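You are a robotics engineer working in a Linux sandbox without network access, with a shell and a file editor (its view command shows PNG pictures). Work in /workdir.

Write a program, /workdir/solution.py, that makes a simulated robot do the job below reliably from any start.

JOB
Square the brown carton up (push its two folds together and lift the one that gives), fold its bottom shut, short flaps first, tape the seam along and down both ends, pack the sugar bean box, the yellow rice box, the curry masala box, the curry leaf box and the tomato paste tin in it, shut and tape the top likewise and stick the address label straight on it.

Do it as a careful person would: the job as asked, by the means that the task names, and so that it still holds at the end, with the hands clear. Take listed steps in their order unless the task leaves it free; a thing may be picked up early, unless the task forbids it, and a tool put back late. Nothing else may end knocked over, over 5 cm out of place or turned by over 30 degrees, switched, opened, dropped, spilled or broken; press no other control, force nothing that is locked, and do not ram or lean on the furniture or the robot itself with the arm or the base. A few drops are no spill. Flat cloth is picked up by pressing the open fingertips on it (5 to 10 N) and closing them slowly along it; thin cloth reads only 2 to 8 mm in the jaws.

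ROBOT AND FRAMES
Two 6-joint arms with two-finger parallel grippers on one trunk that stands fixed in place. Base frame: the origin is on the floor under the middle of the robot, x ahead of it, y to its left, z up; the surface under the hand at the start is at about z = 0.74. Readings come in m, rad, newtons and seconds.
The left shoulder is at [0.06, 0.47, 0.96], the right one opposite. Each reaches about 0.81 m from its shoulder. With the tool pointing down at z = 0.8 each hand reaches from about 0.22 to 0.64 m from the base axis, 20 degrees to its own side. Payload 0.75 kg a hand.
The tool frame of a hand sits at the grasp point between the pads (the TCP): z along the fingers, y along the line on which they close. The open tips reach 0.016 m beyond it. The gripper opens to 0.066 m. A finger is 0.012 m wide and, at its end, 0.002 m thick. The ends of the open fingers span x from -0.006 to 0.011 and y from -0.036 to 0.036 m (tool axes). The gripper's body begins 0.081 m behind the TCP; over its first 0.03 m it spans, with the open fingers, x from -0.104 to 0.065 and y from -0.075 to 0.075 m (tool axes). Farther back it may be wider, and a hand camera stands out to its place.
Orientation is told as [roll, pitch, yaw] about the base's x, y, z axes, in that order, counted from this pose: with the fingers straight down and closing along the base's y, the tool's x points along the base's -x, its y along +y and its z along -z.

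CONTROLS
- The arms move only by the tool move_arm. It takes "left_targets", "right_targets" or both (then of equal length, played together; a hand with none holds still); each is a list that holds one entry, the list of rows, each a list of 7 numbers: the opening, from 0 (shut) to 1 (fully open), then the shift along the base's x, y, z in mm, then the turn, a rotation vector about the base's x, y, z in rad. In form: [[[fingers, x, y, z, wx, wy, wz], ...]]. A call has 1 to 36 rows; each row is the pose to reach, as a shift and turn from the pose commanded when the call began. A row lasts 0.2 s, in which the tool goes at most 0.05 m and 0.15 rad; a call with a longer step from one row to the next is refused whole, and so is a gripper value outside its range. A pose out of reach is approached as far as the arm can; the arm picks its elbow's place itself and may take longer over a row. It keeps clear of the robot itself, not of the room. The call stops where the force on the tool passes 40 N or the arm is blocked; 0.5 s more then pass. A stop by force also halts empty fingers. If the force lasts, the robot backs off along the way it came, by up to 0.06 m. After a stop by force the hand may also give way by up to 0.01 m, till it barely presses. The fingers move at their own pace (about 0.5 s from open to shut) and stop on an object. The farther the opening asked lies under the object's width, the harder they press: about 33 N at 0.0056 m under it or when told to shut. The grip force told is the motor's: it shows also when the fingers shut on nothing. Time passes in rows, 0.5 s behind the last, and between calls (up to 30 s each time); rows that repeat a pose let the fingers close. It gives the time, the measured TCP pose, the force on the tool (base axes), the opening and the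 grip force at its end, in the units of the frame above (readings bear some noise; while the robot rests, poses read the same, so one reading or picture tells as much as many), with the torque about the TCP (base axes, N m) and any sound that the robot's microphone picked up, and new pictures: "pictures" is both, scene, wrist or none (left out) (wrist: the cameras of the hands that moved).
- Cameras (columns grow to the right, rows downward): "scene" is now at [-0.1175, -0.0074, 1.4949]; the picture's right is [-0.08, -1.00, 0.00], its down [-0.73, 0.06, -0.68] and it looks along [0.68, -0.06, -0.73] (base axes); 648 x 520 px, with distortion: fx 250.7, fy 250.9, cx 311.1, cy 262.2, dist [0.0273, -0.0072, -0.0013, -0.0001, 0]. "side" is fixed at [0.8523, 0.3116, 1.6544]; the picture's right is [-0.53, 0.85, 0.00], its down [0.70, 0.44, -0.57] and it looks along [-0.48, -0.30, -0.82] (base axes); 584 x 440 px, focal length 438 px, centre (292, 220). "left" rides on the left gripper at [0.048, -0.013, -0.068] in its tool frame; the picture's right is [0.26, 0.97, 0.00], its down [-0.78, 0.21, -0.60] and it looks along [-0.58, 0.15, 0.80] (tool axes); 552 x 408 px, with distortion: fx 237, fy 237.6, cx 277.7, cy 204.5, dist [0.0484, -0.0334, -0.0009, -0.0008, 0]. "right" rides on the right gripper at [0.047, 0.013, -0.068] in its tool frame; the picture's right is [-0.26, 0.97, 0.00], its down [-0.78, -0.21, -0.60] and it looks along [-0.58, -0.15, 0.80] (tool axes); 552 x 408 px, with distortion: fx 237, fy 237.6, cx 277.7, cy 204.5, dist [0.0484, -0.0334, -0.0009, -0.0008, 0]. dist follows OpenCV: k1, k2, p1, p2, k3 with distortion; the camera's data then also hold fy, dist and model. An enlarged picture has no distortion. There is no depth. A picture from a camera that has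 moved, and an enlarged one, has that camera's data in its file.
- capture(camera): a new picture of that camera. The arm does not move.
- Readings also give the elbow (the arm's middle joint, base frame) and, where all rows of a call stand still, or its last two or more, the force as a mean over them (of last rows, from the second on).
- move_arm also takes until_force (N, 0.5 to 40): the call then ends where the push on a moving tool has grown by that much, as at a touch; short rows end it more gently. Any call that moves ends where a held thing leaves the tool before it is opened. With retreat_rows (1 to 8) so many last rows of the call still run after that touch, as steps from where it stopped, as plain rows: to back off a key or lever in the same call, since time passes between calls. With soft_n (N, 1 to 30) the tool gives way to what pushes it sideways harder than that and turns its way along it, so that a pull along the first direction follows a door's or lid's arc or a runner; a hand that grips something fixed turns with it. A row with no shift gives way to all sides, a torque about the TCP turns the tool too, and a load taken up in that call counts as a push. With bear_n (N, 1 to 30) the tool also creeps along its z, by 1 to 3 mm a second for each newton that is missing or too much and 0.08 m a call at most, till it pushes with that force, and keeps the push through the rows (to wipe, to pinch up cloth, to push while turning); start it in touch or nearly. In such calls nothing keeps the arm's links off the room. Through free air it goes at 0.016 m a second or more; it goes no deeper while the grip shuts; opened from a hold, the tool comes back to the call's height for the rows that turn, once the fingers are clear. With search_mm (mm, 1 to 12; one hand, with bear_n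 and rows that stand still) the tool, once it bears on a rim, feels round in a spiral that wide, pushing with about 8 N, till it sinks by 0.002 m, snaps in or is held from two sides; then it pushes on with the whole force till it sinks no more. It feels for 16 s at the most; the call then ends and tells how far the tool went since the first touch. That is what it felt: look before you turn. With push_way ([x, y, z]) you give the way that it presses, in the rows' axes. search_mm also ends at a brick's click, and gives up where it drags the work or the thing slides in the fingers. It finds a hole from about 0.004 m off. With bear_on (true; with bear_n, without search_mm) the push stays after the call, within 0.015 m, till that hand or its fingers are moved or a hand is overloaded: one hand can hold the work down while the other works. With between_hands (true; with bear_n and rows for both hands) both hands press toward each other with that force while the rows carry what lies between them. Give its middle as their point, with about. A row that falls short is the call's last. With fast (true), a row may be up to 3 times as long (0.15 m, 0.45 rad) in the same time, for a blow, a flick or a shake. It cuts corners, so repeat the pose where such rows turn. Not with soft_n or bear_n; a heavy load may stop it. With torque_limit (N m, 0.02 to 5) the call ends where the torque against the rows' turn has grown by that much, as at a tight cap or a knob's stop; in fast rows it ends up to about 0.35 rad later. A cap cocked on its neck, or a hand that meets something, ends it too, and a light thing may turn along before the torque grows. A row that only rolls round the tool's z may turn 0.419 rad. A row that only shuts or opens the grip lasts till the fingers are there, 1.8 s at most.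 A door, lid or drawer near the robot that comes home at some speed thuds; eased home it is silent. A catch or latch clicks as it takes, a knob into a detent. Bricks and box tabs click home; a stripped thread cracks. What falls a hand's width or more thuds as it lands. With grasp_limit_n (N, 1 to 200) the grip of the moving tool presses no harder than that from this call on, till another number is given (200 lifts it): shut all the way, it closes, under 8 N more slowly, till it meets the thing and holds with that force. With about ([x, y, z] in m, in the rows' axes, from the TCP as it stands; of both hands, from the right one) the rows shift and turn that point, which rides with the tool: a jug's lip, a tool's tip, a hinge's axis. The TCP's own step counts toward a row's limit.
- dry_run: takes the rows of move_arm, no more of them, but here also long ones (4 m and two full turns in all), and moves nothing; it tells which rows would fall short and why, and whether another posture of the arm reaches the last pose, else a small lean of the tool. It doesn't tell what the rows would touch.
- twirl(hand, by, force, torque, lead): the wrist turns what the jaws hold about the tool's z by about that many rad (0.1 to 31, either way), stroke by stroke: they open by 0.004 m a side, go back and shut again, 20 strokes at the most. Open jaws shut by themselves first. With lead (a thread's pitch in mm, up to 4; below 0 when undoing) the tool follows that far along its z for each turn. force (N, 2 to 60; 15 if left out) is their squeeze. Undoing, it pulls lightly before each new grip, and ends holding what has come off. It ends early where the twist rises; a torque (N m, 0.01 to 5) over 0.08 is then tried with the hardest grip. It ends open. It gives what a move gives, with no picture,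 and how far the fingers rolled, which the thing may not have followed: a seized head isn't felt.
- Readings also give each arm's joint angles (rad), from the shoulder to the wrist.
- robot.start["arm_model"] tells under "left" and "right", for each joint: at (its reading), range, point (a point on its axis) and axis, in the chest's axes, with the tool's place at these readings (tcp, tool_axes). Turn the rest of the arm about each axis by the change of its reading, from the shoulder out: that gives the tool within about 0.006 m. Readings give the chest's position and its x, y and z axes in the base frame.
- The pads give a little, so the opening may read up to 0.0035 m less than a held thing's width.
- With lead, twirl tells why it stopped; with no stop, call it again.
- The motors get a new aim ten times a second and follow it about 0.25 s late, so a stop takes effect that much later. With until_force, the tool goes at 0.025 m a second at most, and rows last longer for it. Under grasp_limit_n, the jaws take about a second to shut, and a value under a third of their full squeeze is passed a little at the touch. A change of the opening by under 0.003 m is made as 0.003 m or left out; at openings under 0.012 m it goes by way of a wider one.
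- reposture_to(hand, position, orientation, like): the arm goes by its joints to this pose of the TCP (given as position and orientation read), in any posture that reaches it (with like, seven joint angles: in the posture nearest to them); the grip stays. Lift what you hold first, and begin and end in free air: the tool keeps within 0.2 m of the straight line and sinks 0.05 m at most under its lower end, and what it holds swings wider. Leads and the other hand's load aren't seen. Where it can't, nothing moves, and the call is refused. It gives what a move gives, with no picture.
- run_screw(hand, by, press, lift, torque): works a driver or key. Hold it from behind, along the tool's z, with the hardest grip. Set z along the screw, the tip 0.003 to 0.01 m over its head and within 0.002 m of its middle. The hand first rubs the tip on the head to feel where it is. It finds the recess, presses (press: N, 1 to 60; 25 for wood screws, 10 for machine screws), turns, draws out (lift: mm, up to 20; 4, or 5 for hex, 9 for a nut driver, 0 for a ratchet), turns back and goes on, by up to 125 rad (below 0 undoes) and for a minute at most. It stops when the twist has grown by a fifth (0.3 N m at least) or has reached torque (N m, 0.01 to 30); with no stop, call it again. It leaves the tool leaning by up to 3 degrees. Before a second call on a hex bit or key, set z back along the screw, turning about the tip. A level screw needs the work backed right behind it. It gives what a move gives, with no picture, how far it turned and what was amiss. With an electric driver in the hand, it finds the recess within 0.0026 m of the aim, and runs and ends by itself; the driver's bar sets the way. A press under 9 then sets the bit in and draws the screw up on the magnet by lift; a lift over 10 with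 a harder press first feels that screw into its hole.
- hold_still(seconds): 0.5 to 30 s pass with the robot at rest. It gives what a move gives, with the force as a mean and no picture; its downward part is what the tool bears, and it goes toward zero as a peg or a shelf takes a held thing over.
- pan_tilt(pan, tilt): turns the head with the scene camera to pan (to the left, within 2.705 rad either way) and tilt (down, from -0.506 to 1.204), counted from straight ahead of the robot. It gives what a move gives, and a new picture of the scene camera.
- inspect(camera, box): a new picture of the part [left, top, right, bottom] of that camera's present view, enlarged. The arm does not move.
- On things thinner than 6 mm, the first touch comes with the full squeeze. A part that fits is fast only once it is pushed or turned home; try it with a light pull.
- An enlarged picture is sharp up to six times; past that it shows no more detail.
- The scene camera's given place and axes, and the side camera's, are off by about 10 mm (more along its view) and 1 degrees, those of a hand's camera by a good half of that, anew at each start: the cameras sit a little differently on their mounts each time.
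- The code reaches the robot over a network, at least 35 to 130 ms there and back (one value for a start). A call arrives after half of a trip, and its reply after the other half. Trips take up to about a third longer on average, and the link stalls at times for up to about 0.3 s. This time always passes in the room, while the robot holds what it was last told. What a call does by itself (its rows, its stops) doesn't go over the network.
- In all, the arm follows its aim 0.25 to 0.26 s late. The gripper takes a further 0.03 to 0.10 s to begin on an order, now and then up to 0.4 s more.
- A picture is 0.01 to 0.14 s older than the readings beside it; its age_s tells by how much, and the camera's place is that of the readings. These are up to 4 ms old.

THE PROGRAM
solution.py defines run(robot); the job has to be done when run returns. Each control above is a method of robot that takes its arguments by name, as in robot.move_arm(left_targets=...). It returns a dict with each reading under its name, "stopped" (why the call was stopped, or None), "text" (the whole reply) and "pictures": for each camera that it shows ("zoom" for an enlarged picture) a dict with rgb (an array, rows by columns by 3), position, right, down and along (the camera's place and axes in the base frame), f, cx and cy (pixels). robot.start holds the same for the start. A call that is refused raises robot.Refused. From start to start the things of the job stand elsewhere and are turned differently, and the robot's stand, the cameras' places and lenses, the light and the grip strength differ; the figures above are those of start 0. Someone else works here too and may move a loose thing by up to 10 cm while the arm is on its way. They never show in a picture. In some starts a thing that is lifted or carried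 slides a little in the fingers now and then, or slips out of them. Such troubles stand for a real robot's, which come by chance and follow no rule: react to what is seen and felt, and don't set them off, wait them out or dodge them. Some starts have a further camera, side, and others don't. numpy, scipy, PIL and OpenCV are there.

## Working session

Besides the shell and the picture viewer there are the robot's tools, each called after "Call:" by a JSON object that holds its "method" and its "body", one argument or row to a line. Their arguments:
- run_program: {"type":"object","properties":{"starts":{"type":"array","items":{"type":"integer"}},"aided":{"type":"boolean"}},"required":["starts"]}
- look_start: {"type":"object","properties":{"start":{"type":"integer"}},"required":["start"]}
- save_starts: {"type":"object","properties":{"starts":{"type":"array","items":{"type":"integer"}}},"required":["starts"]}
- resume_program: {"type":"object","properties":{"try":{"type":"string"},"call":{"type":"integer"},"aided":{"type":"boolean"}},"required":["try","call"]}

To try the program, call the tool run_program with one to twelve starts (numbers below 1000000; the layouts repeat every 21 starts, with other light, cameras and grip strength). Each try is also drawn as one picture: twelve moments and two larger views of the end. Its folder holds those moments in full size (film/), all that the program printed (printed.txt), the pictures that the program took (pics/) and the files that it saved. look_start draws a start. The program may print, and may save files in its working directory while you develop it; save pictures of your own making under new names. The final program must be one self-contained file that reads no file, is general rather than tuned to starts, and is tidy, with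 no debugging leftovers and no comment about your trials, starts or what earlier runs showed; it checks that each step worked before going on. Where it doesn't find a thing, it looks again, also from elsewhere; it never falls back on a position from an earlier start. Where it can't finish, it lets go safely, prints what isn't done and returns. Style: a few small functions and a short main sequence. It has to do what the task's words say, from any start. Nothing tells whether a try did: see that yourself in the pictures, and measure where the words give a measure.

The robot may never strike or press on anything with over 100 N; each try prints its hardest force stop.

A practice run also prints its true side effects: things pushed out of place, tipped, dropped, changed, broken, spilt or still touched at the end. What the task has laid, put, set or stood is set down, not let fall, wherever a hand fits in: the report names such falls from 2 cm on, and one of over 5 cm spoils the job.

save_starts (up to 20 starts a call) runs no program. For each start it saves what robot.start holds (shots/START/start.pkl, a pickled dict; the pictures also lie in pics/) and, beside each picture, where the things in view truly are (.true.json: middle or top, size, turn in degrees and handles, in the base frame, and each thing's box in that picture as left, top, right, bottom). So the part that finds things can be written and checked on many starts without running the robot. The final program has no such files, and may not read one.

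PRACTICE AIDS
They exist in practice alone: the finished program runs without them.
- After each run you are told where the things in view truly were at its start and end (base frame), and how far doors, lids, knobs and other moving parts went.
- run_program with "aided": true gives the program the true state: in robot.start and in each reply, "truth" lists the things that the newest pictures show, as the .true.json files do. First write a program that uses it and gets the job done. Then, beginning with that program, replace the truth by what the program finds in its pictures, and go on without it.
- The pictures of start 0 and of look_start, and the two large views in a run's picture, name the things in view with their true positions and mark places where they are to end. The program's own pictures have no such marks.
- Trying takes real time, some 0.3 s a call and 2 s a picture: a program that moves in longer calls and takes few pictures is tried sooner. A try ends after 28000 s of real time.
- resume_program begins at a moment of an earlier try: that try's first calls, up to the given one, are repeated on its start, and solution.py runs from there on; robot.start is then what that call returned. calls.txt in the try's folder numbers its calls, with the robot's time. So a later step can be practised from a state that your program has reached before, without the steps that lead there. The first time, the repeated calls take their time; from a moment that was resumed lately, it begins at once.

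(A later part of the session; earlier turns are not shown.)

Call:
{"method": "run_program", "body": {
  "starts": [1,2,3,4,5,6],
  "aided": true
}}

```text
start 1: the program ran to its end; ended at 662 s after 406 calls; force stops 0; side effects: none; picture: runs/069_start1/film.png
truly, at the start (base frame, m): brown carton middle [0.426, 0.125, 0.742], turned -90.0 degrees; sugar bean box middle [0.341, 0.315, 0.761], turned 0.0 degrees; brown carton inside top [0.381, 0.125, 0.828], turned -90.0 degrees; yellow rice box middle [0.427, 0.456, 0.761], turned -118.0 degrees; curry masala box middle [0.52, 0.301, 0.755], turned -105.0 degrees; curry leaf box middle [0.601, 0.196, 0.754], turned -74.0 degrees; tomato paste tin middle [0.321, -0.235, 0.759], turned -90.0 degrees; address label middle [0.641, 0.35, 0.815], turned -90.0 degrees; brown carton back bottom flap middle [0.332, -0.045, 0.752], turned to 0.0 degrees (shut 90.0, open 0.0); brown carton right bottom flap middle [0.336, -0.08, 0.745], turned to -0.0 degrees (shut 90.0, open 0.0); brown carton left bottom flap middle [0.336, 0.16, 0.749], turned to 0.0 degrees (shut 90.0, open 0.0); brown carton left wall middle [0.426, 0.16, 0.749], turned to 2.0 degrees (shut 90.0, open 0.0); brown carton back wall middle [0.426, -0.045, 0.752], turned to 178.0 degrees (shut 90.0, open 0.0); brown carton right wall middle [0.426, -0.08, 0.745], turned to 2.0 degrees (shut 90.0, open 0.0); brown carton front bottom flap middle [0.332, 0.125, 0.742], turned to 0.0 degrees (shut 90.0, open 0.0); brown carton left top flap middle [0.516, 0.16, 0.749], turned to 0.0 degrees (shut 90.0, open 0.0)
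truly, at the end (base frame, m): sugar bean box middle [0.286, -0.006, 0.761], turned -116.0 degrees; brown carton inside top [0.504, -0.114, 0.867], turned 137.0 degrees; yellow rice box middle [0.317, -0.077, 0.761], turned 68.0 degrees; curry masala box middle [0.268, -0.075, 0.797], turned 72.0 degrees; curry leaf box middle [0.34, -0.074, 0.796], turned -90.0 degrees; tomato paste tin middle [0.321, -0.235, 0.759], turned -90.0 degrees; address label middle [0.641, 0.35, 0.815], turned -90.0 degrees; brown carton left top flap middle [0.417, -0.214, 0.972], turned to 18.0 degrees (shut 90.0, open 0.0); brown carton front top flap middle [0.474, -0.274, 0.863], turned to 0.1 degrees (shut 90.0, open 0.0); brown carton left wall middle [0.477, -0.15, 0.985], turned to 87.7 degrees (shut 90.0, open 0.0); brown carton back top flap middle [0.347, -0.157, 0.864], turned to 1.5 degrees (shut 90.0, open 0.0); red tape gun middle [0.493, -0.305, 0.769], turned -1.0 degrees; brown carton left bottom flap middle [0.509, -0.115, 0.942], turned to 90.0 degrees (shut 90.0, open 0.0); brown carton right top flap middle [0.409, -0.209, 0.743], turned to 1.0 degrees (shut 90.0, open 0.0); brown carton back wall middle [0.41, -0.087, 0.864], turned to 92.3 degrees (shut 90.0, open 0.0); brown carton front bottom flap middle [0.541, -0.138, 0.865], turned to 89.2 degrees (shut 90.0, open 0.0)
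truly, parts that move: brown carton back bottom flap turns from 90 (shut) to 0 (open) degrees: 0 at the start, 0 to 90.3 on the way, 90.3 at the end; brown carton right bottom flap turns from 90 (shut) to 0 (open) degrees: -0 at the start, -0 to 153.9 on the way, 90.9 at the end; brown carton left bottom flap turns from 90 (shut) to 0 (open) degrees: 0 at the start, -3.2 to 149.3 on the way, 90 at the end; brown carton left wall turns from 90 (shut) to 0 (open) degrees: 2 at the start, 2 to 93.1 on the way, 87.7 at the end; brown carton back wall turns from 90 (shut) to 0 (open) degrees: 178 at the start, 45 to 178 on the way, 92.3 at the end; brown carton right wall turns from 90 (shut) to 0 (open) degrees: 2 at the start, 2 to 135 on the way, 87.7 at the end; brown carton front bottom flap turns from 90 (shut) to 0 (open) degrees: 0 at the start, 0 to 89.3 on the way, 89.2 at the end; brown carton left top flap turns from 90 (shut) to 0 (open) degrees: 0 at the start, 0 to 18 on the way, 18 at the end

start 2: the program ran to its end; ended at 727 s after 405 calls; force stops 2, the hardest at 46 N; side effects: pk paste was dropped, not set down; tomato paste tin was let fall 8 cm into its place; picture: runs/069_start2/film.png
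truly, at the start (base frame, m): brown carton middle [0.361, -0.011, 0.742], turned -81.0 degrees; sugar bean box middle [0.286, 0.218, 0.761], turned 17.0 degrees; brown carton inside top [0.317, -0.018, 0.828], turned -81.0 degrees; yellow rice box middle [0.464, 0.317, 0.761], turned -90.0 degrees; curry masala box middle [0.504, 0.194, 0.755], turned -90.0 degrees; curry leaf box middle [0.293, 0.375, 0.754], turned 109.0 degrees; tomato paste tin middle [0.293, -0.354, 0.759], turned -59.0 degrees; address label middle [0.635, 0.08, 0.815], turned -104.0 degrees; brown carton left wall middle [0.355, 0.024, 0.749], turned to 2.0 degrees (shut 90.0, open 0.0); brown carton front bottom flap middle [0.268, -0.027, 0.742], turned to 0.0 degrees (shut 90.0, open 0.0); brown carton left bottom flap middle [0.266, 0.009, 0.749], turned to 0.0 degrees (shut 90.0, open 0.0); brown carton back wall middle [0.389, -0.179, 0.752], turned to 178.0 degrees (shut 90.0, open 0.0); brown carton front top flap middle [0.453, 0.004, 0.742], turned to 0.0 degrees (shut 90.0, open 0.0); brown carton left top flap middle [0.444, 0.038, 0.749], turned to 0.0 degrees (shut 90.0, open 0.0); brown carton back bottom flap middle [0.296, -0.194, 0.752], turned to 0.0 degrees (shut 90.0, open 0.0); brown carton back top flap middle [0.481, -0.163, 0.752], turned to 0.0 degrees (shut 90.0, open 0.0)
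truly, at the end (base frame, m): brown carton middle [0.405, -0.325, 0.863], turned 22.0 degrees; sugar bean box middle [0.36, -0.002, 0.761], turned 72.0 degrees; brown carton inside top [0.502, -0.334, 0.865], turned 22.0 degrees; yellow rice box middle [0.453, -0.057, 0.761], turned -116.0 degrees; curry masala box middle [0.415, -0.027, 0.765], turned -115.0 degrees; curry leaf box middle [0.465, -0.017, 0.796], turned 74.0 degrees; tomato paste tin middle [0.442, -0.093, 0.801], turned 38.0 degrees; address label middle [0.635, 0.08, 0.815], turned -104.0 degrees; red tape gun middle [0.389, -0.488, 0.769], turned -6.0 degrees
truly, parts that move: brown carton left wall turns from 90 (shut) to 0 (open) degrees: 2 at the start, 2 to 135 on the way, 89.2 at the end; brown carton front bottom flap turns from 90 (shut) to 0 (open) degrees: 0 at the start, -1.1 to 90.3 on the way, 90.2 at the end; brown carton left bottom flap turns from 90 (shut) to 0 (open) degrees: 0 at the start, -2.1 to 139.3 on the way, 89.9 at the end; brown carton back wall turns from 90 (shut) to 0 (open) degrees: 178 at the start, 45 to 178 on the way, 90.8 at the end; brown carton front top flap turns from 90 (shut) to 0 (open) degrees: 0 at the start, -1.5 to 2.2 on the way, 1.3 at the end; brown carton left top flap turns from 90 (shut) to 0 (open) degrees: 0 at the start, 0 to 40.3 on the way, 24.4 at the end; brown carton back bottom flap turns from 90 (shut) to 0 (open) degrees: 0 at the start, -1.5 to 90.4 on the way, 90.2 at the end; brown carton back top flap turns from 90 (shut) to 0 (open) degrees: 0 at the start, -4.4 to 2.3 on the way, -0 at the end

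start 3: the program ran to its end; ended at 150 s after 126 calls; force stops 1, the hardest at 51 N; side effects: pk carton right is still touched; pk carton left is still touched; picture: runs/069_start3/film.png
truly, at the start (base frame, m): brown carton middle [0.309, 0.06, 0.742], turned -85.0 degrees; sugar bean box middle [0.284, 0.253, 0.761], turned 0.0 degrees; brown carton inside top [0.264, 0.055, 0.828], turned -85.0 degrees; yellow rice box middle [0.277, 0.369, 0.761], turned 44.0 degrees; curry masala box middle [0.401, 0.408, 0.755], turned 135.0 degrees; curry leaf box middle [0.447, 0.259, 0.754], turned 104.0 degrees; tomato paste tin middle [0.264, -0.303, 0.759], turned -68.0 degrees; address label middle [0.615, 0.319, 0.815], turned -59.0 degrees; brown carton front top flap middle [0.402, 0.068, 0.742], turned to 0.0 degrees (shut 90.0, open 0.0); brown carton left wall middle [0.305, 0.094, 0.749], turned to 2.0 degrees (shut 90.0, open 0.0); brown carton left top flap middle [0.395, 0.103, 0.749], turned to 0.0 degrees (shut 90.0, open 0.0); brown carton back wall middle [0.324, -0.11, 0.752], turned to 178.0 degrees (shut 90.0, open 0.0); brown carton back top flap middle [0.418, -0.101, 0.752], turned to 0.0 degrees (shut 90.0, open 0.0); brown carton front bottom flap middle [0.215, 0.051, 0.742], turned to 0.0 degrees (shut 90.0, open 0.0); brown carton left bottom flap middle [0.216, 0.086, 0.749], turned to 0.0 degrees (shut 90.0, open 0.0); brown carton back bottom flap middle [0.231, -0.118, 0.752], turned to 0.0 degrees (shut 90.0, open 0.0)
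truly, at the end (base frame, m): brown carton middle [0.311, 0.057, 0.742], turned -86.0 degrees; sugar bean box middle [0.283, 0.262, 0.761], turned 0.0 degrees; brown carton inside top [0.266, 0.054, 0.829], turned -86.0 degrees; yellow rice box middle [0.277, 0.369, 0.761], turned 44.0 degrees; curry masala box middle [0.401, 0.408, 0.755], turned 135.0 degrees; curry leaf box middle [0.447, 0.259, 0.754], turned 104.0 degrees; tomato paste tin middle [0.264, -0.303, 0.759], turned -68.0 degrees; address label middle [0.615, 0.319, 0.815], turned -59.0 degrees; brown carton left wall middle [0.308, 0.092, 0.749], turned to 2.0 degrees (shut 90.0, open 0.0); brown carton left bottom flap middle [0.218, 0.085, 0.749], turned to 0.0 degrees (shut 90.0, open 0.0); brown carton back wall middle [0.324, -0.112, 0.752], turned to 178.0 degrees (shut 90.0, open 0.0); brown carton left top flap middle [0.398, 0.099, 0.749], turned to 0.0 degrees (shut 90.0, open 0.0); brown carton front bottom flap middle [0.217, 0.05, 0.742], turned to 0.0 degrees (shut 90.0, open 0.0); brown carton back bottom flap middle [0.23, -0.12, 0.752], turned to -0.0 degrees (shut 90.0, open 0.0); brown carton back top flap middle [0.417, -0.105, 0.752], turned to 0.0 degrees (shut 90.0, open 0.0); brown carton front top flap middle [0.404, 0.064, 0.742], turned to 0.0 degrees (shut 90.0, open 0.0)
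truly, parts that move: brown carton front top flap turns from 90 (shut) to 0 (open) degrees: 0 at the start, 0 to 0 on the way, 0 at the end; brown carton left wall turns from 90 (shut) to 0 (open) degrees: 2 at the start, 2 to 2 on the way, 2 at the end; brown carton left top flap turns from 90 (shut) to 0 (open) degrees: 0 at the start, 0 to 0 on the way, 0 at the end; brown carton back wall turns from 90 (shut) to 0 (open) degrees: 178 at the start, 178 to 178 on the way, 178 at the end; brown carton back top flap turns from 90 (shut) to 0 (open) degrees: 0 at the start, 0 to 0 on the way, 0 at the end; brown carton front bottom flap turns from 90 (shut) to 0 (open) degrees: 0 at the start, 0 to 0 on the way, 0 at the end; brown carton left bottom flap turns from 90 (shut) to 0 (open) degrees: 0 at the start, 0 to 0 on the way, 0 at the end; brown carton back bottom flap turns from 90 (shut) to 0 (open) degrees: 0 at the start, 0 to 0 on the way, -0 at the end

start 4: the program ran to its end; ended at 98 s after 95 calls; force stops 1, the hardest at 41 N; side effects: pk carton is still touched; pk carton right is still touched; pk carton back is still touched; pk carton left is still touched; picture: runs/069_start4/film.png
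truly, at the start (base frame, m): sugar bean box middle [0.268, 0.277, 0.761], turned 145.0 degrees; brown carton inside top [0.298, -0.04, 0.828], turned -70.0 degrees; yellow rice box middle [0.376, 0.425, 0.761], turned -30.0 degrees; curry masala box middle [0.588, 0.07, 0.755], turned 70.0 degrees; curry leaf box middle [0.427, 0.285, 0.754], turned -133.0 degrees; tomato paste tin middle [0.271, -0.335, 0.759], turned -90.0 degrees; address label middle [0.56, 0.312, 0.815], turned -76.0 degrees; label feeder middle [0.586, 0.318, 0.777], turned -76.0 degrees; brown carton left bottom flap middle [0.243, -0.022, 0.749], turned to 0.0 degrees (shut 90.0, open 0.0); brown carton front bottom flap middle [0.251, -0.056, 0.742], turned to 0.0 degrees (shut 90.0, open 0.0); brown carton left wall middle [0.328, 0.008, 0.749], turned to 2.0 degrees (shut 90.0, open 0.0); brown carton back bottom flap middle [0.308, -0.216, 0.752], turned to 0.0 degrees (shut 90.0, open 0.0); brown carton back wall middle [0.397, -0.185, 0.752], turned to 178.0 degrees (shut 90.0, open 0.0); brown carton left top flap middle [0.412, 0.039, 0.749], turned to 0.0 degrees (shut 90.0, open 0.0); brown carton front top flap middle [0.428, 0.007, 0.742], turned to 0.0 degrees (shut 90.0, open 0.0); brown carton back top flap middle [0.485, -0.153, 0.752], turned to 0.0 degrees (shut 90.0, open 0.0)
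truly, at the end (base frame, m): brown carton middle [0.343, -0.026, 0.742], turned -71.0 degrees; sugar bean box middle [0.268, 0.277, 0.761], turned 145.0 degrees; brown carton inside top [0.301, -0.041, 0.829], turned -71.0 degrees; yellow rice box middle [0.376, 0.425, 0.761], turned -30.0 degrees; curry masala box middle [0.588, 0.07, 0.755], turned 70.0 degrees; curry leaf box middle [0.427, 0.285, 0.754], turned -133.0 degrees; tomato paste tin middle [0.271, -0.335, 0.759], turned -90.0 degrees; address label middle [0.56, 0.312, 0.815], turned -76.0 degrees; brown carton left wall middle [0.332, 0.007, 0.749], turned to 2.0 degrees (shut 90.0, open 0.0); brown carton left bottom flap middle [0.246, -0.022, 0.749], turned to 0.0 degrees (shut 90.0, open 0.0); red tape gun middle [0.372, -0.44, 0.769], turned 0.0 degrees; brown carton back wall middle [0.398, -0.187, 0.752], turned to 178.0 degrees (shut 90.0, open 0.0); brown carton left top flap middle [0.417, 0.036, 0.749], turned to -0.0 degrees (shut 90.0, open 0.0); brown carton front bottom flap middle [0.254, -0.057, 0.742], turned to 0.0 degrees (shut 90.0, open 0.0); brown carton back bottom flap middle [0.309, -0.218, 0.752], turned to 0.0 degrees (shut 90.0, open 0.0); brown carton back top flap middle [0.486, -0.157, 0.752], turned to 0.0 degrees (shut 90.0, open 0.0)
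truly, parts that move: brown carton left bottom flap turns from 90 (shut) to 0 (open) degrees: 0 at the start, 0 to 0 on the way, 0 at the end; brown carton front bottom flap turns from 90 (shut) to 0 (open) degrees: 0 at the start, 0 to 0 on the way, 0 at the end; brown carton left wall turns from 90 (shut) to 0 (open) degrees: 2 at the start, 2 to 2 on the way, 2 at the end; brown carton back bottom flap turns from 90 (shut) to 0 (open) degrees: 0 at the start, 0 to 0 on the way, 0 at the end; brown carton back wall turns from 90 (shut) to 0 (open) degrees: 178 at the start, 178 to 178 on the way, 178 at the end; brown carton left top flap turns from 90 (shut) to 0 (open) degrees: 0 at the start, 0 to 0 on the way, -0 at the end; brown carton front top flap turns from 90 (shut) to 0 (open) degrees: 0 at the start, 0 to 0 on the way, 0 at the end; brown carton back top flap turns from 90 (shut) to 0 (open) degrees: 0 at the start, 0 to 0 on the way, 0 at the end

start 5: the program crashed; ended at 488 s after 310 calls; force stops 1, the hardest at 40 N; side effects: pk rice is still touched; pk beans was dropped, not set down; sugar bean box was let fall 6 cm into its place; picture: runs/069_start5/film.png
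truly, at the start (base frame, m): brown carton middle [0.451, 0.085, 0.742], turned -81.0 degrees; sugar bean box middle [0.434, 0.272, 0.761], turned -175.0 degrees; brown carton inside top [0.407, 0.078, 0.828], turned -81.0 degrees; yellow rice box middle [0.271, 0.239, 0.761], turned -56.0 degrees; curry masala box middle [0.317, 0.415, 0.755], turned 169.0 degrees; curry leaf box middle [0.436, 0.432, 0.754], turned 42.0 degrees; tomato paste tin middle [0.244, -0.338, 0.759], turned -107.0 degrees; address label middle [0.675, 0.171, 0.815], turned -126.0 degrees; brown carton back bottom flap middle [0.384, -0.097, 0.752], turned to 0.0 degrees (shut 90.0, open 0.0); brown carton front bottom flap middle [0.358, 0.071, 0.742], turned to 0.0 degrees (shut 90.0, open 0.0); brown carton left bottom flap middle [0.357, 0.106, 0.749], turned to 0.0 degrees (shut 90.0, open 0.0); brown carton back wall middle [0.477, -0.083, 0.752], turned to 178.0 degrees (shut 90.0, open 0.0); brown carton left wall middle [0.446, 0.12, 0.749], turned to 2.0 degrees (shut 90.0, open 0.0); brown carton back top flap middle [0.569, -0.069, 0.752], turned to 0.0 degrees (shut 90.0, open 0.0); brown carton front top flap middle [0.544, 0.099, 0.742], turned to 0.0 degrees (shut 90.0, open 0.0); brown carton left top flap middle [0.535, 0.133, 0.749], turned to 0.0 degrees (shut 90.0, open 0.0)
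truly, at the end (base frame, m): brown carton middle [0.459, -0.248, 0.863], turned 41.0 degrees; sugar bean box middle [0.379, -0.044, 0.761], turned -109.0 degrees; brown carton inside top [0.554, -0.224, 0.867], turned 41.0 degrees; yellow rice box middle [0.267, 0.244, 0.96], turned -56.0 degrees; curry masala box middle [0.317, 0.415, 0.755], turned 169.0 degrees; curry leaf box middle [0.436, 0.432, 0.754], turned 42.0 degrees; tomato paste tin middle [0.244, -0.338, 0.759], turned -107.0 degrees; address label middle [0.675, 0.171, 0.815], turned -126.0 degrees; brown carton left wall middle [0.521, -0.194, 0.985], turned to 87.7 degrees (shut 90.0, open 0.0); red tape gun middle [0.43, -0.396, 0.769], turned 24.0 degrees; brown carton front top flap middle [0.396, -0.178, 0.863], turned to -1.5 degrees (shut 90.0, open 0.0); brown carton left bottom flap middle [0.552, -0.229, 0.942], turned to 90.0 degrees (shut 90.0, open 0.0); brown carton front bottom flap middle [0.525, -0.258, 0.865], turned to 90.1 degrees (shut 90.0, open 0.0); brown carton left top flap middle [0.463, -0.128, 0.97], turned to 21.4 degrees (shut 90.0, open 0.0); brown carton back bottom flap middle [0.591, -0.2, 0.862], turned to 90.3 degrees (shut 90.0, open 0.0); brown carton right bottom flap middle [0.559, -0.223, 0.785], turned to 90.0 degrees (shut 90.0, open 0.0)
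truly, parts that move: brown carton back bottom flap turns from 90 (shut) to 0 (open) degrees: 0 at the start, -1.4 to 90.3 on the way, 90.3 at the end; brown carton front bottom flap turns from 90 (shut) to 0 (open) degrees: 0 at the start, -1.4 to 90.2 on the way, 90.1 at the end; brown carton left bottom flap turns from 90 (shut) to 0 (open) degrees: 0 at the start, -0.9 to 146.7 on the way, 90 at the end; brown carton back wall turns from 90 (shut) to 0 (open) degrees: 178 at the start, 45 to 178 on the way, 92.3 at the end; brown carton left wall turns from 90 (shut) to 0 (open) degrees: 2 at the start, 2 to 135 on the way, 87.7 at the end; brown carton back top flap turns from 90 (shut) to 0 (open) degrees: 0 at the start, -2.2 to 1.5 on the way, 0 at the end; brown carton front top flap turns from 90 (shut) to 0 (open) degrees: 0 at the start, -1.5 to 1.9 on the way, -1.5 at the end; brown carton left top flap turns from 90 (shut) to 0 (open) degrees: 0 at the start, 0 to 45.7 on the way, 21.4 at the end
Traceback (most recent call last):
  File "solution.py", line 1705, in run
    def run(robot): go(robot,None,'end')
                    ~~^^^^^^^^^^^^^^^^^^
  File "solution.py", line 1699, in go
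    try: f()
         ~^^
  File "solution.py", line 1686, in packing
    def packing(): K['box']=pack(g,eyes,g.bench,K['box'])
                            ~~~~^^^^^^^^^^^^^^^^^^^^^^^^^
  File "solution.py", line 1546, in pack
    retry(rig, put_in)
    ~~~~~^^^^^^^^^^^^^
  File "solution.py", line 1504, in retry
    return step()
  File "solution.py", line 1542, in put_in
    bench.lay(arm, thing, way, slide * box.m)
    ~~~~~~~~~^^^^^^^^^^^^^^^^^^^^^^^^^^^^^^^^
  File "solution.py", line 1473, in lay
    rig, (p, R) = self.rig, way[-1]
                            ~~~^^^^
TypeError: 'NoneType' object is not subscriptable

start 6: the program ran to its end; ended at 26 s after 30 calls; force stops 0; side effects: none; picture: runs/069_start6/film.png
truly, at the start (base frame, m): brown carton middle [0.37, -0.054, 0.742], turned -84.0 degrees; sugar bean box middle [0.46, 0.331, 0.761], turned -103.0 degrees; brown carton inside top [0.325, -0.058, 0.828], turned -84.0 degrees; yellow rice box middle [0.297, 0.207, 0.761], turned -29.0 degrees; curry masala box middle [0.44, 0.176, 0.755], turned 24.0 degrees; curry leaf box middle [0.283, 0.305, 0.754], turned -5.0 degrees; tomato paste tin middle [0.26, -0.394, 0.759], turned -61.0 degrees; address label middle [0.645, 0.067, 0.815], turned -51.0 degrees; brown carton front bottom flap middle [0.276, -0.063, 0.742], turned to 0.0 degrees (shut 90.0, open 0.0); brown carton back wall middle [0.386, -0.223, 0.752], turned to 178.0 degrees (shut 90.0, open 0.0); brown carton back bottom flap middle [0.293, -0.232, 0.752], turned to 0.0 degrees (shut 90.0, open 0.0); brown carton left bottom flap middle [0.277, -0.028, 0.749], turned to 0.0 degrees (shut 90.0, open 0.0); brown carton left wall middle [0.366, -0.019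, 0.749], turned to 2.0 degrees (shut 90.0, open 0.0); brown carton right bottom flap middle [0.3, -0.267, 0.745], turned to -0.0 degrees (shut 90.0, open 0.0); brown carton right wall middle [0.389, -0.258, 0.745], turned to 2.0 degrees (shut 90.0, open 0.0); brown carton front top flap middle [0.463, -0.045, 0.742], turned to 0.0 degrees (shut 90.0, open 0.0)
truly, at the end (base frame, m): brown carton middle [0.37, -0.054, 0.742], turned -84.0 degrees; sugar bean box middle [0.46, 0.331, 0.761], turned -103.0 degrees; brown carton inside top [0.325, -0.058, 0.828], turned -84.0 degrees; yellow rice box middle [0.297, 0.207, 0.761], turned -29.0 degrees; curry masala box middle [0.44, 0.176, 0.755], turned 24.0 degrees; curry leaf box middle [0.283, 0.305, 0.754], turned -5.0 degrees; tomato paste tin middle [0.26, -0.394, 0.759], turned -61.0 degrees; address label middle [0.645, 0.067, 0.815], turned -51.0 degrees; brown carton back wall middle [0.386, -0.223, 0.752], turned to 178.0 degrees (shut 90.0, open 0.0); brown carton left wall middle [0.366, -0.019, 0.749], turned to 2.0 degrees (shut 90.0, open 0.0); brown carton back top flap middle [0.479, -0.214, 0.752], turned to 0.0 degrees (shut 90.0, open 0.0); brown carton back bottom flap middle [0.293, -0.232, 0.752], turned to 0.0 degrees (shut 90.0, open 0.0); brown carton front top flap middle [0.463, -0.045, 0.742], turned to 0.0 degrees (shut 90.0, open 0.0); brown carton front bottom flap middle [0.276, -0.063, 0.742], turned to 0.0 degrees (shut 90.0, open 0.0); brown carton left top flap middle [0.456, -0.011, 0.749], turned to 0.0 degrees (shut 90.0, open 0.0); brown carton right wall middle [0.389, -0.258, 0.745], turned to 2.0 degrees (shut 90.0, open 0.0)
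truly, parts that move: brown carton front bottom flap turns from 90 (shut) to 0 (open) degrees: 0 at the start, 0 to 0 on the way, 0 at the end; brown carton back wall turns from 90 (shut) to 0 (open) degrees: 178 at the start, 178 to 178 on the way, 178 at the end; brown carton back bottom flap turns from 90 (shut) to 0 (open) degrees: 0 at the start, 0 to 0 on the way, 0 at the end; brown carton left bottom flap turns from 90 (shut) to 0 (open) degrees: 0 at the start, 0 to 0 on the way, 0 at the end; brown carton left wall turns from 90 (shut) to 0 (open) degrees: 2 at the start, 2 to 2 on the way, 2 at the end; brown carton right bottom flap turns from 90 (shut) to 0 (open) degrees: -0 at the start, -0 to -0 on the way, -0 at the end; brown carton right wall turns from 90 (shut) to 0 (open) degrees: 2 at the start, 2 to 2 on the way, 2 at the end; brown carton front top flap turns from 90 (shut) to 0 (open) degrees: 0 at the start, 0 to 0 on the way, 0 at the end
```

```bash
cd /workdir; for n in 1 2 5; do echo == $n; grep -v "rip\|^\[[0-9]*\] *[lr] p\|^[0-9]* (\|tape gun\|^0\.\|^lag\|^-0" runs/069_start$n/log.txt | awk '/checkpoint.*tape1/{f=1} f' | cut -c1-190 | head -32; done; for n in 3 4 6; do echo == $n; tail -n 16 runs/069_start$n/log.txt | cut -c1-170; done
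```

```text
== 1
checkpoint 251 tape1 377
[264] 0.0098 fbf=89 ftf=-1 kbf=90 ktf=0 kw=92 lbf=91 lw=88 rbf=93 ([0.356, -0.12, 0.934], -17.0, 91)
[266] 0.0090 fbf=89 ftf=-1 kbf=90 ktf=0 kw=92 lbf=91 lw=88 rbf=92 ([0.377, -0.117, 0.931], -12.0, 89)
[268] 0.0088 fbf=89 ftf=-1 kbf=90 ktf=0 kw=92 lbf=90 lw=88 rbf=92 ([0.401, -0.117, 0.869], 81.0, 90)
locate [ 0.4103 -0.0374] [170.2] 0.39
[272]  fbf=89 ftf=-1 ktf=0 kw=92 lbf=90 ltf=0 lw=88 ([0.397, -0.116, 0.863], 80.0, 88)
[281]  text: ["right hand out of reach, approached as far as the arm can: row 1 (row 1: the arm would meet the robot's body; short by 0.009 m and 0.017 rad)"]
[282] pinch l p[0.268 0.075 0.88 ] dp[ 1 -1 -1] dR[-0.2  0.4 -0. ] f[0 3 2] w0.0 q[ 1.5  0.6  2.1 -1.6  1.3  2.6]
[282] pinch r p[ 0.23  -0.094  0.881] dp[ 0  0 -2] dR[-0.1  0.2  0.4] f[-1  2  2] w0.0 q[ 1.6  0.6  1.8 -1.3  1.5  2.5]
[284]  fbf=89 ftf=-1 ktf=0 kw=92 lbf=90 ltf=4 lw=88 rtf=1 ([0.417, -0.123, 0.863], 25.0, 88)
[284] stood l p[0.438 0.07  0.894] dp[ 0 -2 -8] dR[ 0.2  0.9 -0.2] f[-3  2  2] w0.0 q[0.6 0.8 0.9 0.5 1.5 0.2]
[284] stood r p[ 0.358 -0.149  0.891] dp[  0  -3 -11] dR[-0.1 -0.3  1. ] f[0 0 3] w0.0 q[0.6 0.3 1.9 0.7 0.8 0.5]
[286]  fbf=89 ftf=-1 ktf=0 lbf=90 ltf=2 rbf=91 rtf=1 ([0.417, -0.123, 0.863], 24.0, 88)
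[286] splay l p[0.447 0.095 0.865] dp[ 1 -3 -8] dR[ 0.3  0.4 -0.5] f[1 0 1] w0.0 q[ 0.4  0.9  1.1  1.1  1.5 -0.4]
[286] splay r p[ 0.348 -0.176  0.863] dp[  0  -4 -10] dR[-0.4 -0.4  0.4] f[1 1 2] w0.0 q[ 0.4  0.4  2.3  1.8  1.  -1. ]
locate [ 0.3495 -0.0334] [159.3 -17.2 -43.1] 0.05
[293]  fbf=89 ftf=-1 kbf=90 lbf=90 ltf=2 lw=88 rbf=91 ([0.417, -0.123, 0.863], 24.0, 88)
checkpoint 293 flip 451
sugar bean box [0.3425 0.3248 0.1729] left 0.01
  seen [0.3395 0.3251 0.1761] 0.9439252336448598
[298] sugar bean box [[[0.339, 0.327, 0.761], 10.0, 0]]
[301] down l p[0.337 0.326 0.775] dp[-1  1 -1] dR[-0.1  0.1 -0.2] f[ 3 -1  3] w0.0659 q[ 0.4  0.4  2.1  0.1  0.8 -2.7]
drop 0.0053
[308] set l p[ 0.299 -0.01   0.785] dp[-1  1 -1] dR[ 0.3  0.2 -0. ] f[ 2 -3  0] w0.055 q[1.1 1.1 0.6 0.  1.7 2.3]
locate [ 0.3293 -0.0567] [156.8   3.5 -40.8] 0.08
[312]  fbf=89 ftf=-1 lbf=90 ltf=18 lw=88 ([0.478, -0.168, 0.863], 57.0, 88)
yellow rice box [0.4317 0.4528 1.0567] left 0.01
  seen None 0.336734693877551
[317] yellow rice box [[[0.391, 0.41, 0.761], -114.0, 0]]
RETRY the yellow rice box was not where it had been seen
yellow rice box [0.3789 0.386  1.1281] left 0.01
  seen [0.3769 0.3859 1.1399] 0.9724770642201835
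== 2
checkpoint 218 tape1 353
[231] 0.0099 fbf=90 ftf=-2 kbf=90 ktf=1 kw=91 lbf=91 lw=89 rbf=95 ([0.351, -0.119, 0.928], -19.0, 88)
[233] 0.0086 fbf=90 ftf=-2 kbf=90 ktf=1 kw=91 lbf=90 lw=89 rbf=95 ([0.374, -0.119, 0.927], -15.0, 90)
[235] 0.0089 fbf=90 ftf=-2 kbf=90 ktf=1 kw=91 lbf=90 lw=89 rbf=94 ([0.4, -0.12, 0.864], 81.0, 90)
locate [ 0.4104 -0.0349] [171.] 0.73
[239]  fbf=90 ftf=-2 ktf=1 lbf=90 ltf=0 lw=89 ([0.396, -0.12, 0.863], 80.0, 89)
[248]  text: ["left hand out of reach, approached as far as the arm can: row 1 (row 1: the arm would meet the robot's body; short by 0.004 m and 0.0 rad)", "right hand out of reach, approach
[249] pinch l p[0.261 0.074 0.882] dp[0 0 0] dR[-0.2  0.   0. ] f[0 4 3] w0.0 q[ 1.5  0.6  2.  -1.6  1.3  2.6]
[249] pinch r p[ 0.235 -0.094  0.881] dp[0 0 0] dR[-0.1  0.1 -0. ] f[-1  0  1] w0.0 q[ 1.6  0.6  1.9 -1.3  1.5  2.5]
[251]  fbf=90 ftf=-1 ktf=1 kw=91 lbf=90 ltf=7 lw=89 rtf=0 ([0.433, -0.131, 0.863], 36.0, 89)
[251] stood l p[0.439 0.073 0.899] dp[ 2  0 -3] dR[-0.4 -0.1 -0.6] f[-4  4  8] w0.0 q[0.6 0.8 0.9 0.5 1.5 0.1]
[251] stood r p[ 0.359 -0.148  0.896] dp[ 1 -2 -6] dR[-0.2 -0.3  1.1] f[0 0 3] w0.0 q[0.6 0.2 1.9 0.6 0.8 0.5]
[253]  fbf=90 ftf=-1 ktf=0 kw=91 lbf=90 ltf=1 rbf=93 rtf=1 ([0.437, -0.124, 0.863], 34.0, 89)
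[253] splay l p[0.448 0.098 0.865] dp[ 1  0 -8] dR[ 0.4 -0.  -0.3] f[ 1 -1  1] w0.0 q[ 0.4  0.9  1.2  1.1  1.5 -0.4]
[253] splay r p[ 0.349 -0.175  0.866] dp[ 1 -3 -7] dR[-0.7 -0.7  0.4] f[1 1 3] w0.0 q[ 0.4  0.4  2.3  1.8  1.  -1. ]
locate [ 0.4217 -0.024 ] [162.5 -27.7 -33.1] 0.1
[260]  fbf=90 ftf=-1 kbf=90 lbf=90 ltf=2 lw=89 ([0.437, -0.129, 0.863], 35.0, 89)
checkpoint 260 flip 429
sugar bean box [0.2837 0.2179 0.3064] left 0.01
  seen [0.2829 0.2172 0.2944] 0.8541666666666666
[265] sugar bean box [[[0.286, 0.218, 0.761], 17.0, 0]]
[269] down l p[0.28  0.218 0.773] dp[-1  2 -3] dR[ 0.3  0.1 -0. ] f[2 0 2] w0.066 q[ 0.8  0.4  2.1  0.2  0.7 -2.3]
drop 0.0066
[275] set l p[ 0.363 -0.009  0.778] dp[-3  2 -9] dR[ 0.6  0.5 -0.6] f[ 6 -6  7] w0.0554 q[ 0.9  1.2  0.6  0.3  1.5 -1. ]
locate [ 0.4516 -0.0468] [154.9 -29.8 -33.1] 0.07
[279]  fbf=90 ftf=-2 lbf=90 ltf=18 lw=89 ([0.481, -0.183, 0.863], 54.0, 89)
yellow rice box [0.461  0.3181 1.574 ] left 0.01
  seen [0.4611 0.3141 1.5741] 0.7166666666666667
[284] yellow rice box [[[0.464, 0.317, 0.761], -90.0, 0]]
[288] down l p[0.459 0.312 0.773] dp[-2  0 -3] dR[ 0.   0.4 -0.1] f[1 0 2] w0.0655 q[ 0.3  0.6  1.8  0.2  0.7 -1.5]
drop 0.0063
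[293]  STOP stopped in row 2 (left hand): the force on the tool passed its limit at 44 N (the readings are from after the stop); the commanded
== 5
checkpoint 215 tape1 325
[226] 0.0102 fbf=90 ftf=-0 kbf=90 ktf=0 kw=92 lbf=90 lw=88 rbf=92 ([0.356, -0.12, 0.929], -18.0, 88)
[228] 0.0084 fbf=90 ftf=-0 kbf=90 ktf=0 kw=92 lbf=90 lw=88 rbf=92 ([0.379, -0.122, 0.93], -15.0, 90)
[230] 0.0088 fbf=90 ftf=-0 kbf=90 ktf=0 kw=92 lbf=90 lw=88 rbf=91 ([0.403, -0.122, 0.869], 79.0, 90)
locate [ 0.4066 -0.037 ] [168.7] 0.47
[234]  fbf=90 ftf=-0 ktf=0 kw=92 lbf=90 ltf=-0 lw=88 ([0.397, -0.121, 0.863], 78.0, 88)
[243]  text: ["left hand out of reach, approached as far as the arm can: row 2 (row 2: the arm would meet the robot's body; short by 0.011 m and 0.0 rad)", "right hand out of reach, approach
[244] pinch l p[0.267 0.078 0.881] dp[0 0 0] dR[-0.1  0.   0. ] f[-1  4  2] w0.0 q[ 1.5  0.5  2.1 -1.7  1.3  2.6]
[244] pinch r p[ 0.231 -0.091  0.88 ] dp[0 0 0] dR[-0.2  0.1  0.1] f[0 0 2] w0.0 q[ 1.6  0.7  1.8 -1.2  1.5  2.5]
[246]  fbf=90 ftf=-0 ktf=0 kw=92 lbf=90 ltf=10 lw=88 rtf=0 ([0.42, -0.115, 0.863], 26.0, 88)
[246] stood l p[0.437 0.072 0.894] dp[ 0  0 -7] dR[-0.1  0.5 -0.2] f[-7  4  2] w0.0 q[0.6 0.8 0.9 0.5 1.5 0.2]
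[246] stood r p[ 0.359 -0.15   0.895] dp[ 1 -4 -7] dR[-0.3 -0.4  0.8] f[1 1 3] w0.0 q[0.6 0.2 1.9 0.6 0.8 0.5]
[248]  fbf=90 ftf=-0 ktf=0 kw=92 lbf=90 ltf=2 rbf=90 rtf=1 ([0.417, -0.113, 0.863], 23.0, 88)
[248] splay l p[0.447 0.099 0.865] dp[ 1  0 -8] dR[-0.2  0.2 -0.3] f[ 2 -1  2] w0.0 q[ 0.4  0.9  1.2  1.1  1.5 -0.4]
[248] splay r p[ 0.349 -0.176  0.865] dp[ 1 -4 -8] dR[-0.6 -0.4  0.2] f[2 1 3] w0.0 q[ 0.4  0.4  2.3  1.8  1.  -1. ]
locate [ 0.4262 -0.0628] [161.1  -3.7 -36. ] 0.2
[255]  fbf=90 ftf=-0 kbf=90 lbf=90 ltf=2 lw=88 rbf=90 ([0.418, -0.119, 0.863], 24.0, 88)
checkpoint 255 flip 396
sugar bean box [0.4263 0.2866 0.0607] left 0.01
  seen [0.4264 0.2856 0.024 ] 0.6272727272727273
[260] sugar bean box [[[0.434, 0.284, 0.761], -178.0, 0]]
[262] down l p[0.424 0.287 0.775] dp[-1  1 -1] dR[0.  0.3 0.2] f[2 0 3] w0.066 q[ 0.4  0.6  1.7  0.1  1.  -2.7]
drop -0.0017
[266]  STOP stopped in row 12 (left hand): the force on the tool passed its limit at 40 N (the readings are from after the stop); the commande
RETRY stopped in row 12 (left hand): the force on the tool passed its limit at 40 N (the readings are from after the stop); the commanded pose is now the measured one
sugar bean box [ 0.3698 -0.0695  1.2002] left 0.0037
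  seen [ 0.3691 -0.0712  1.1548] 0.686046511627907
[285] sugar bean box [[[0.374, -0.073, 0.761], -112.0, 0]]
[288] down l p[ 0.373 -0.07   0.777] dp[ 1 -1  1] dR[-0.2 -0.3  0.3] f[-4  7  2] w0.066 q[ 0.9  1.2  0.6  0.5  1.2 -1.2]
drop 0.0008
[295] set l p[ 0.376 -0.047  0.791] dp[ 1  0 -2] dR[-0.1  0.   0. ] f[ 2 -2  0] w0.0564 q[ 0.9  1.1  0.6  0.3  1.4 -1. ]
locate [ 0.4668 -0.0938] [169.3 -24.4 -36. ] 0.11
== 3
checkpoint 56 cal 68
[0.615  0.3177 0.5378] [ 0.4101 -0.361   0.2068]
checkpoint 71 clear 73
[116] down l p[0.276 0.197 0.755] dp[ 2 -3  3] dR[-0.3 -0.8 -0.3] f[-4  7 13] w0.0 q[0.8 0.4 2.3 0.8 0.3 1.7]
[116] down r p[ 0.315 -0.258  0.755] dp[-1  0  3] dR[0.1 0.3 0.5] f[ -8 -11  26] w0.0 q[0.5 0.4 2.3 0.7 0.4 1.3]
-0.0002 [0.0001, 0.0001] [-4.6  6.9  8.1] [ 0.4  0.  -3. ]
0.0018 [0.0001, -0.0024] [-7.5 11.  10.9] [-2.7 -2.9  2.4]
0.0025 [0.0003, 0.0023] [-5.3 13.7 13.4] [-0.5 -0.4 -4. ]
0.0027 [0.0001, -0.0005] [-4.3 13.8 12. ] [-3.7 -2.8  3.2]
0.0047 [0.0002, -0.002] [-4.1 16.8 12. ] [-1.7 -8.3  4.1]
0.0086 [0.0001, -0.0002] [-8.3 25.  21.5] [  0.1 -11.9  -3.9]
[125]  STOP stopped in row 2 (left hand): the force on the tool passed its limit at 51 N (the readings are from after the stop); the commanded
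FAILED square Failed('stopped in row 2 (left hand): the force on the tool passed its limit at 51 N (the readings are from after the stop); the commanded pose is now the m
[125]  l p[0.278 0.186 0.756] dp[0 0 0] dR[0. 0. 0.] f[-4 10 10] w0.0 q[0.8 0.4 2.3 0.7 0.3 1.8]
[125]  r p[ 0.315 -0.249  0.759] dp[0 0 0] dR[0. 0. 0.] f[ 3 -2 -1] w0.0 q[0.6 0.4 2.3 0.7 0.4 1.4]
[126]  fbf=0 ftf=0 kbf=-0 ktf=0 kw=178 lbf=0 ltf=0 lw=2 ([0.311, 0.057, 0.742], -86.0, 0)
== 4
calibration 0.75 24 [ 0.3708 -0.1041 -1.2213]
checkpoint 56 cal 66
[0.5611 0.3141 0.2432] [ 0.2983 -0.4481  0.1644]
checkpoint 74 clear 71
[86] down l p[0.274 0.101 0.756] dp[ 1 -3  4] dR[-0.1 -0.1 -0.2] f[-5 11 13] w0.0 q[1.  0.5 2.  0.2 0.3 2.7]
[86] down r p[ 0.429 -0.325  0.755] dp[-1  2  2] dR[ 0.2  0.2 -0.3] f[-8 -2 10] w0.0 q[0.2 0.6 1.9 0.5 0.8 1.1]
-0.0014 [0.0025, -0.0001] [-1.1  0.4 -3.9] [ 4.4  0.3 -2.8]
-0.0001 [-0.0003, 0.0003] [-4.6 13.5 13.3] [ 3.8 -0.1 -3.1]
0.0017 [-0.0002, 0.0005] [-9.4 20.2 19.6] [ 4.8  0.4 -2.8]
0.0024 [-0.0003, 0.0007] [-10.4  21.1  20.5] [ 3.4  0.3 -2.5]
0.0052 [-0.0003, 0.0006] [-10.6  21.5  18.6] [ 3.5 -7.1  4.2]
[94]  STOP stopped in row 2 (left hand): the force on the tool passed its limit at 41 N (the readings are from after the stop); the commanded
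FAILED square Failed('stopped in row 2 (left hand): the force on the tool passed its limit at 41 N (the readings are from after the stop); the commanded pose is now the m
[94]  l p[0.281 0.093 0.757] dp[0 0 0] dR[0. 0. 0.] f[2 0 1] w0.0003 q[1.  0.5 2.  0.2 0.4 2.8]
[94]  r p[ 0.431 -0.318  0.761] dp[0 0 0] dR[0. 0. 0.] f[2 0 1] w0.0 q[0.2 0.6 1.9 0.5 0.7 1.1]
[95]  fbf=0 kbf=0 ktf=0 kw=178 lbf=0 ltf=-0 lw=2 ([0.343, -0.026, 0.742], -71.0, 0)
== 6
[28] REFUSED reposture_to it found no way there; nothing moved
FAILED cal Refused('it found no way there; nothing moved') cal:1673 calibrate:758 survey:741 park:716 anchor:248 call:814 call:240
[28]  l p[ 0.378 -0.13   1.024] dp[-4  1 14] dR[-1.1 -0.8 -0.2] f[-6  8 -2] w0.0659 q[ 1.   0.7  0.9 -2.8 -0.8 -0.4]
[28]  r p[ 0.331 -0.42   1.047] dp[ 1  0 -3] dR[-0.   0.4  0.1] f[2 1 1] w0.0659 q[ 0.2 -0.3  1.9  0.   1.5  0.2]
[29]  fbf=0 ftf=0 kbf=0 ktf=0 kw=178 ltf=0 lw=2 rw=2 ([0.37, -0.054, 0.742], -84.0, 0)
```

```bash
cd /workdir && sed -n '274,283p' runs/069_start1/calls.txt | cut -c1-260; grep -h "checkpoint\|REFUSED\|STOP\|text:" runs/069_start[125]/log.txt | grep -v "rip\|snap" | cut -c1-200 | head -40; cat dev/fake.py
```

```text
274 413.0 s move_arm
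275 415.6 s move_arm
276 417.6 s move_arm
277 418.5 s move_arm
278 419.5 s move_arm
279 422.3 s move_arm
280 424.3 s move_arm
281 425.1 s move_arm
282 427.0 s move_arm
283 432.0 s move_arm
checkpoint 56 cal 62
checkpoint 72 clear 67
checkpoint 143 square 163
checkpoint 163 stand 202
checkpoint 187 bottom 259
checkpoint 251 tape1 377
[281]  text: ["right hand out of reach, approached as far as the arm can: row 1 (row 1: the arm would meet the robot's body; short by 0.009 m and 0.017 rad)"]
checkpoint 293 flip 451
[332]  STOP stopped in row 8 (left hand): the held thing left the tool; the commanded pose is now the measured one
checkpoint 56 cal 66
checkpoint 72 clear 72
checkpoint 112 square 135
checkpoint 131 stand 173
checkpoint 155 bottom 232
[165]  text: ["right hand out of reach, approached as far as the arm can: row 1 (row 1: the arm would meet the robot's body; short by 0.003 m and 0.0 rad)"]
[206]  text: ["right hand out of reach, approached as far as the arm can: row 30 (row 30: the arm would meet the robot's body; short by 0.014 m and 0.07 rad)"]
[215]  text: ["right hand out of reach, approached as far as the arm can: row 1 (row 1: the arm would meet the robot's body; short by 0.014 m and 0.0 rad)"]
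checkpoint 218 tape1 353
[248]  text: ["left hand out of reach, approached as far as the arm can: row 1 (row 1: the arm would meet the robot's body; short by 0.004 m and 0.0 rad)", "right hand out of reach, approached as far 
checkpoint 260 flip 429
[293]  STOP stopped in row 2 (left hand): the force on the tool passed its limit at 44 N (the readings are from after the stop); the commanded
[385]  STOP stopped in row 10 (right hand): the force on the tool passed its limit at 46 N (the readings are from after the stop); the command
[392]  text: ["right hand out of reach, approached as far as the arm can: row 18 (row 18: the arm would meet the robot's body; short by 0.005 m and 0.052 rad)"]
[398]  text: ["right hand out of reach, approached as far as the arm can: row 18 (row 18: the arm would meet the robot's body; short by 0.003 m and 0.035 rad)"]
[404]  text: ["right hand out of reach, approached as far as the arm can: row 18 (row 18: the arm would meet the robot's body; short by 0.005 m and 0.052 rad)"]
checkpoint 56 cal 63
checkpoint 71 clear 68
checkpoint 111 square 127
checkpoint 132 stand 164
checkpoint 156 bottom 220
checkpoint 215 tape1 325
[243]  text: ["left hand out of reach, approached as far as the arm can: row 2 (row 2: the arm would meet the robot's body; short by 0.011 m and 0.0 rad)", "right hand out of reach, approached as far 
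checkpoint 255 flip 396
[266]  STOP stopped in row 12 (left hand): the force on the tool passed its limit at 40 N (the readings are from after the stop); the commande
# offline reach check: python3 dev/fake.py  (exec this, then call job functions with FakeRig())
import builtins
def log(*a): print(*a)
class FakeRobot:
    Refused=RuntimeError
class FakeRig(Rig):
    def __init__(s):
        s.left,s.right=Arm('left',-1),Arm('right',1); s.arms=(s.left,s.right); s.k={}; s.n=0; s.worst=9; s.robot=FakeRobot()
        for a in s.arms: s.anchor(a,vec(.33,-.42*a.side,1.05),DOWN,np.zeros(6)+[.2,0,1.5,0,1.5,0]); a.force=np.zeros(3); a.width=.003
    def put(s,a,q):
        a.aim_at(q); a.q=q; a.p,a.R=a.aim_p,a.aim_R; m=a.margin(q)
        if m<s.worst: s.worst=m; s.where=(a.name,a.p.round(3),q.round(2))
    def anchor(s,a,p=None,R=None,like=None): s.put(a,joints_for(a.side,a.aim_p if p is None else p,a.aim_R if R is None else R,a.q if like is None else like))
    def play(s,rows,**o):
        for a in rows:
            for q,g,w in rows[a]: s.put(a,q); a.grip=g
        return True
    def move(s,paths,**o): o['free']=False; return Rig.move(s,paths,**o)
    def settle(s,*a,**k): pass
    def call(s,*a,**k): pass
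    def __getattr__(s,n):
        if n in('call','snap','ang','show','save','zoom','thing'): return lambda *a,**k:None
        raise AttributeError(n)
```

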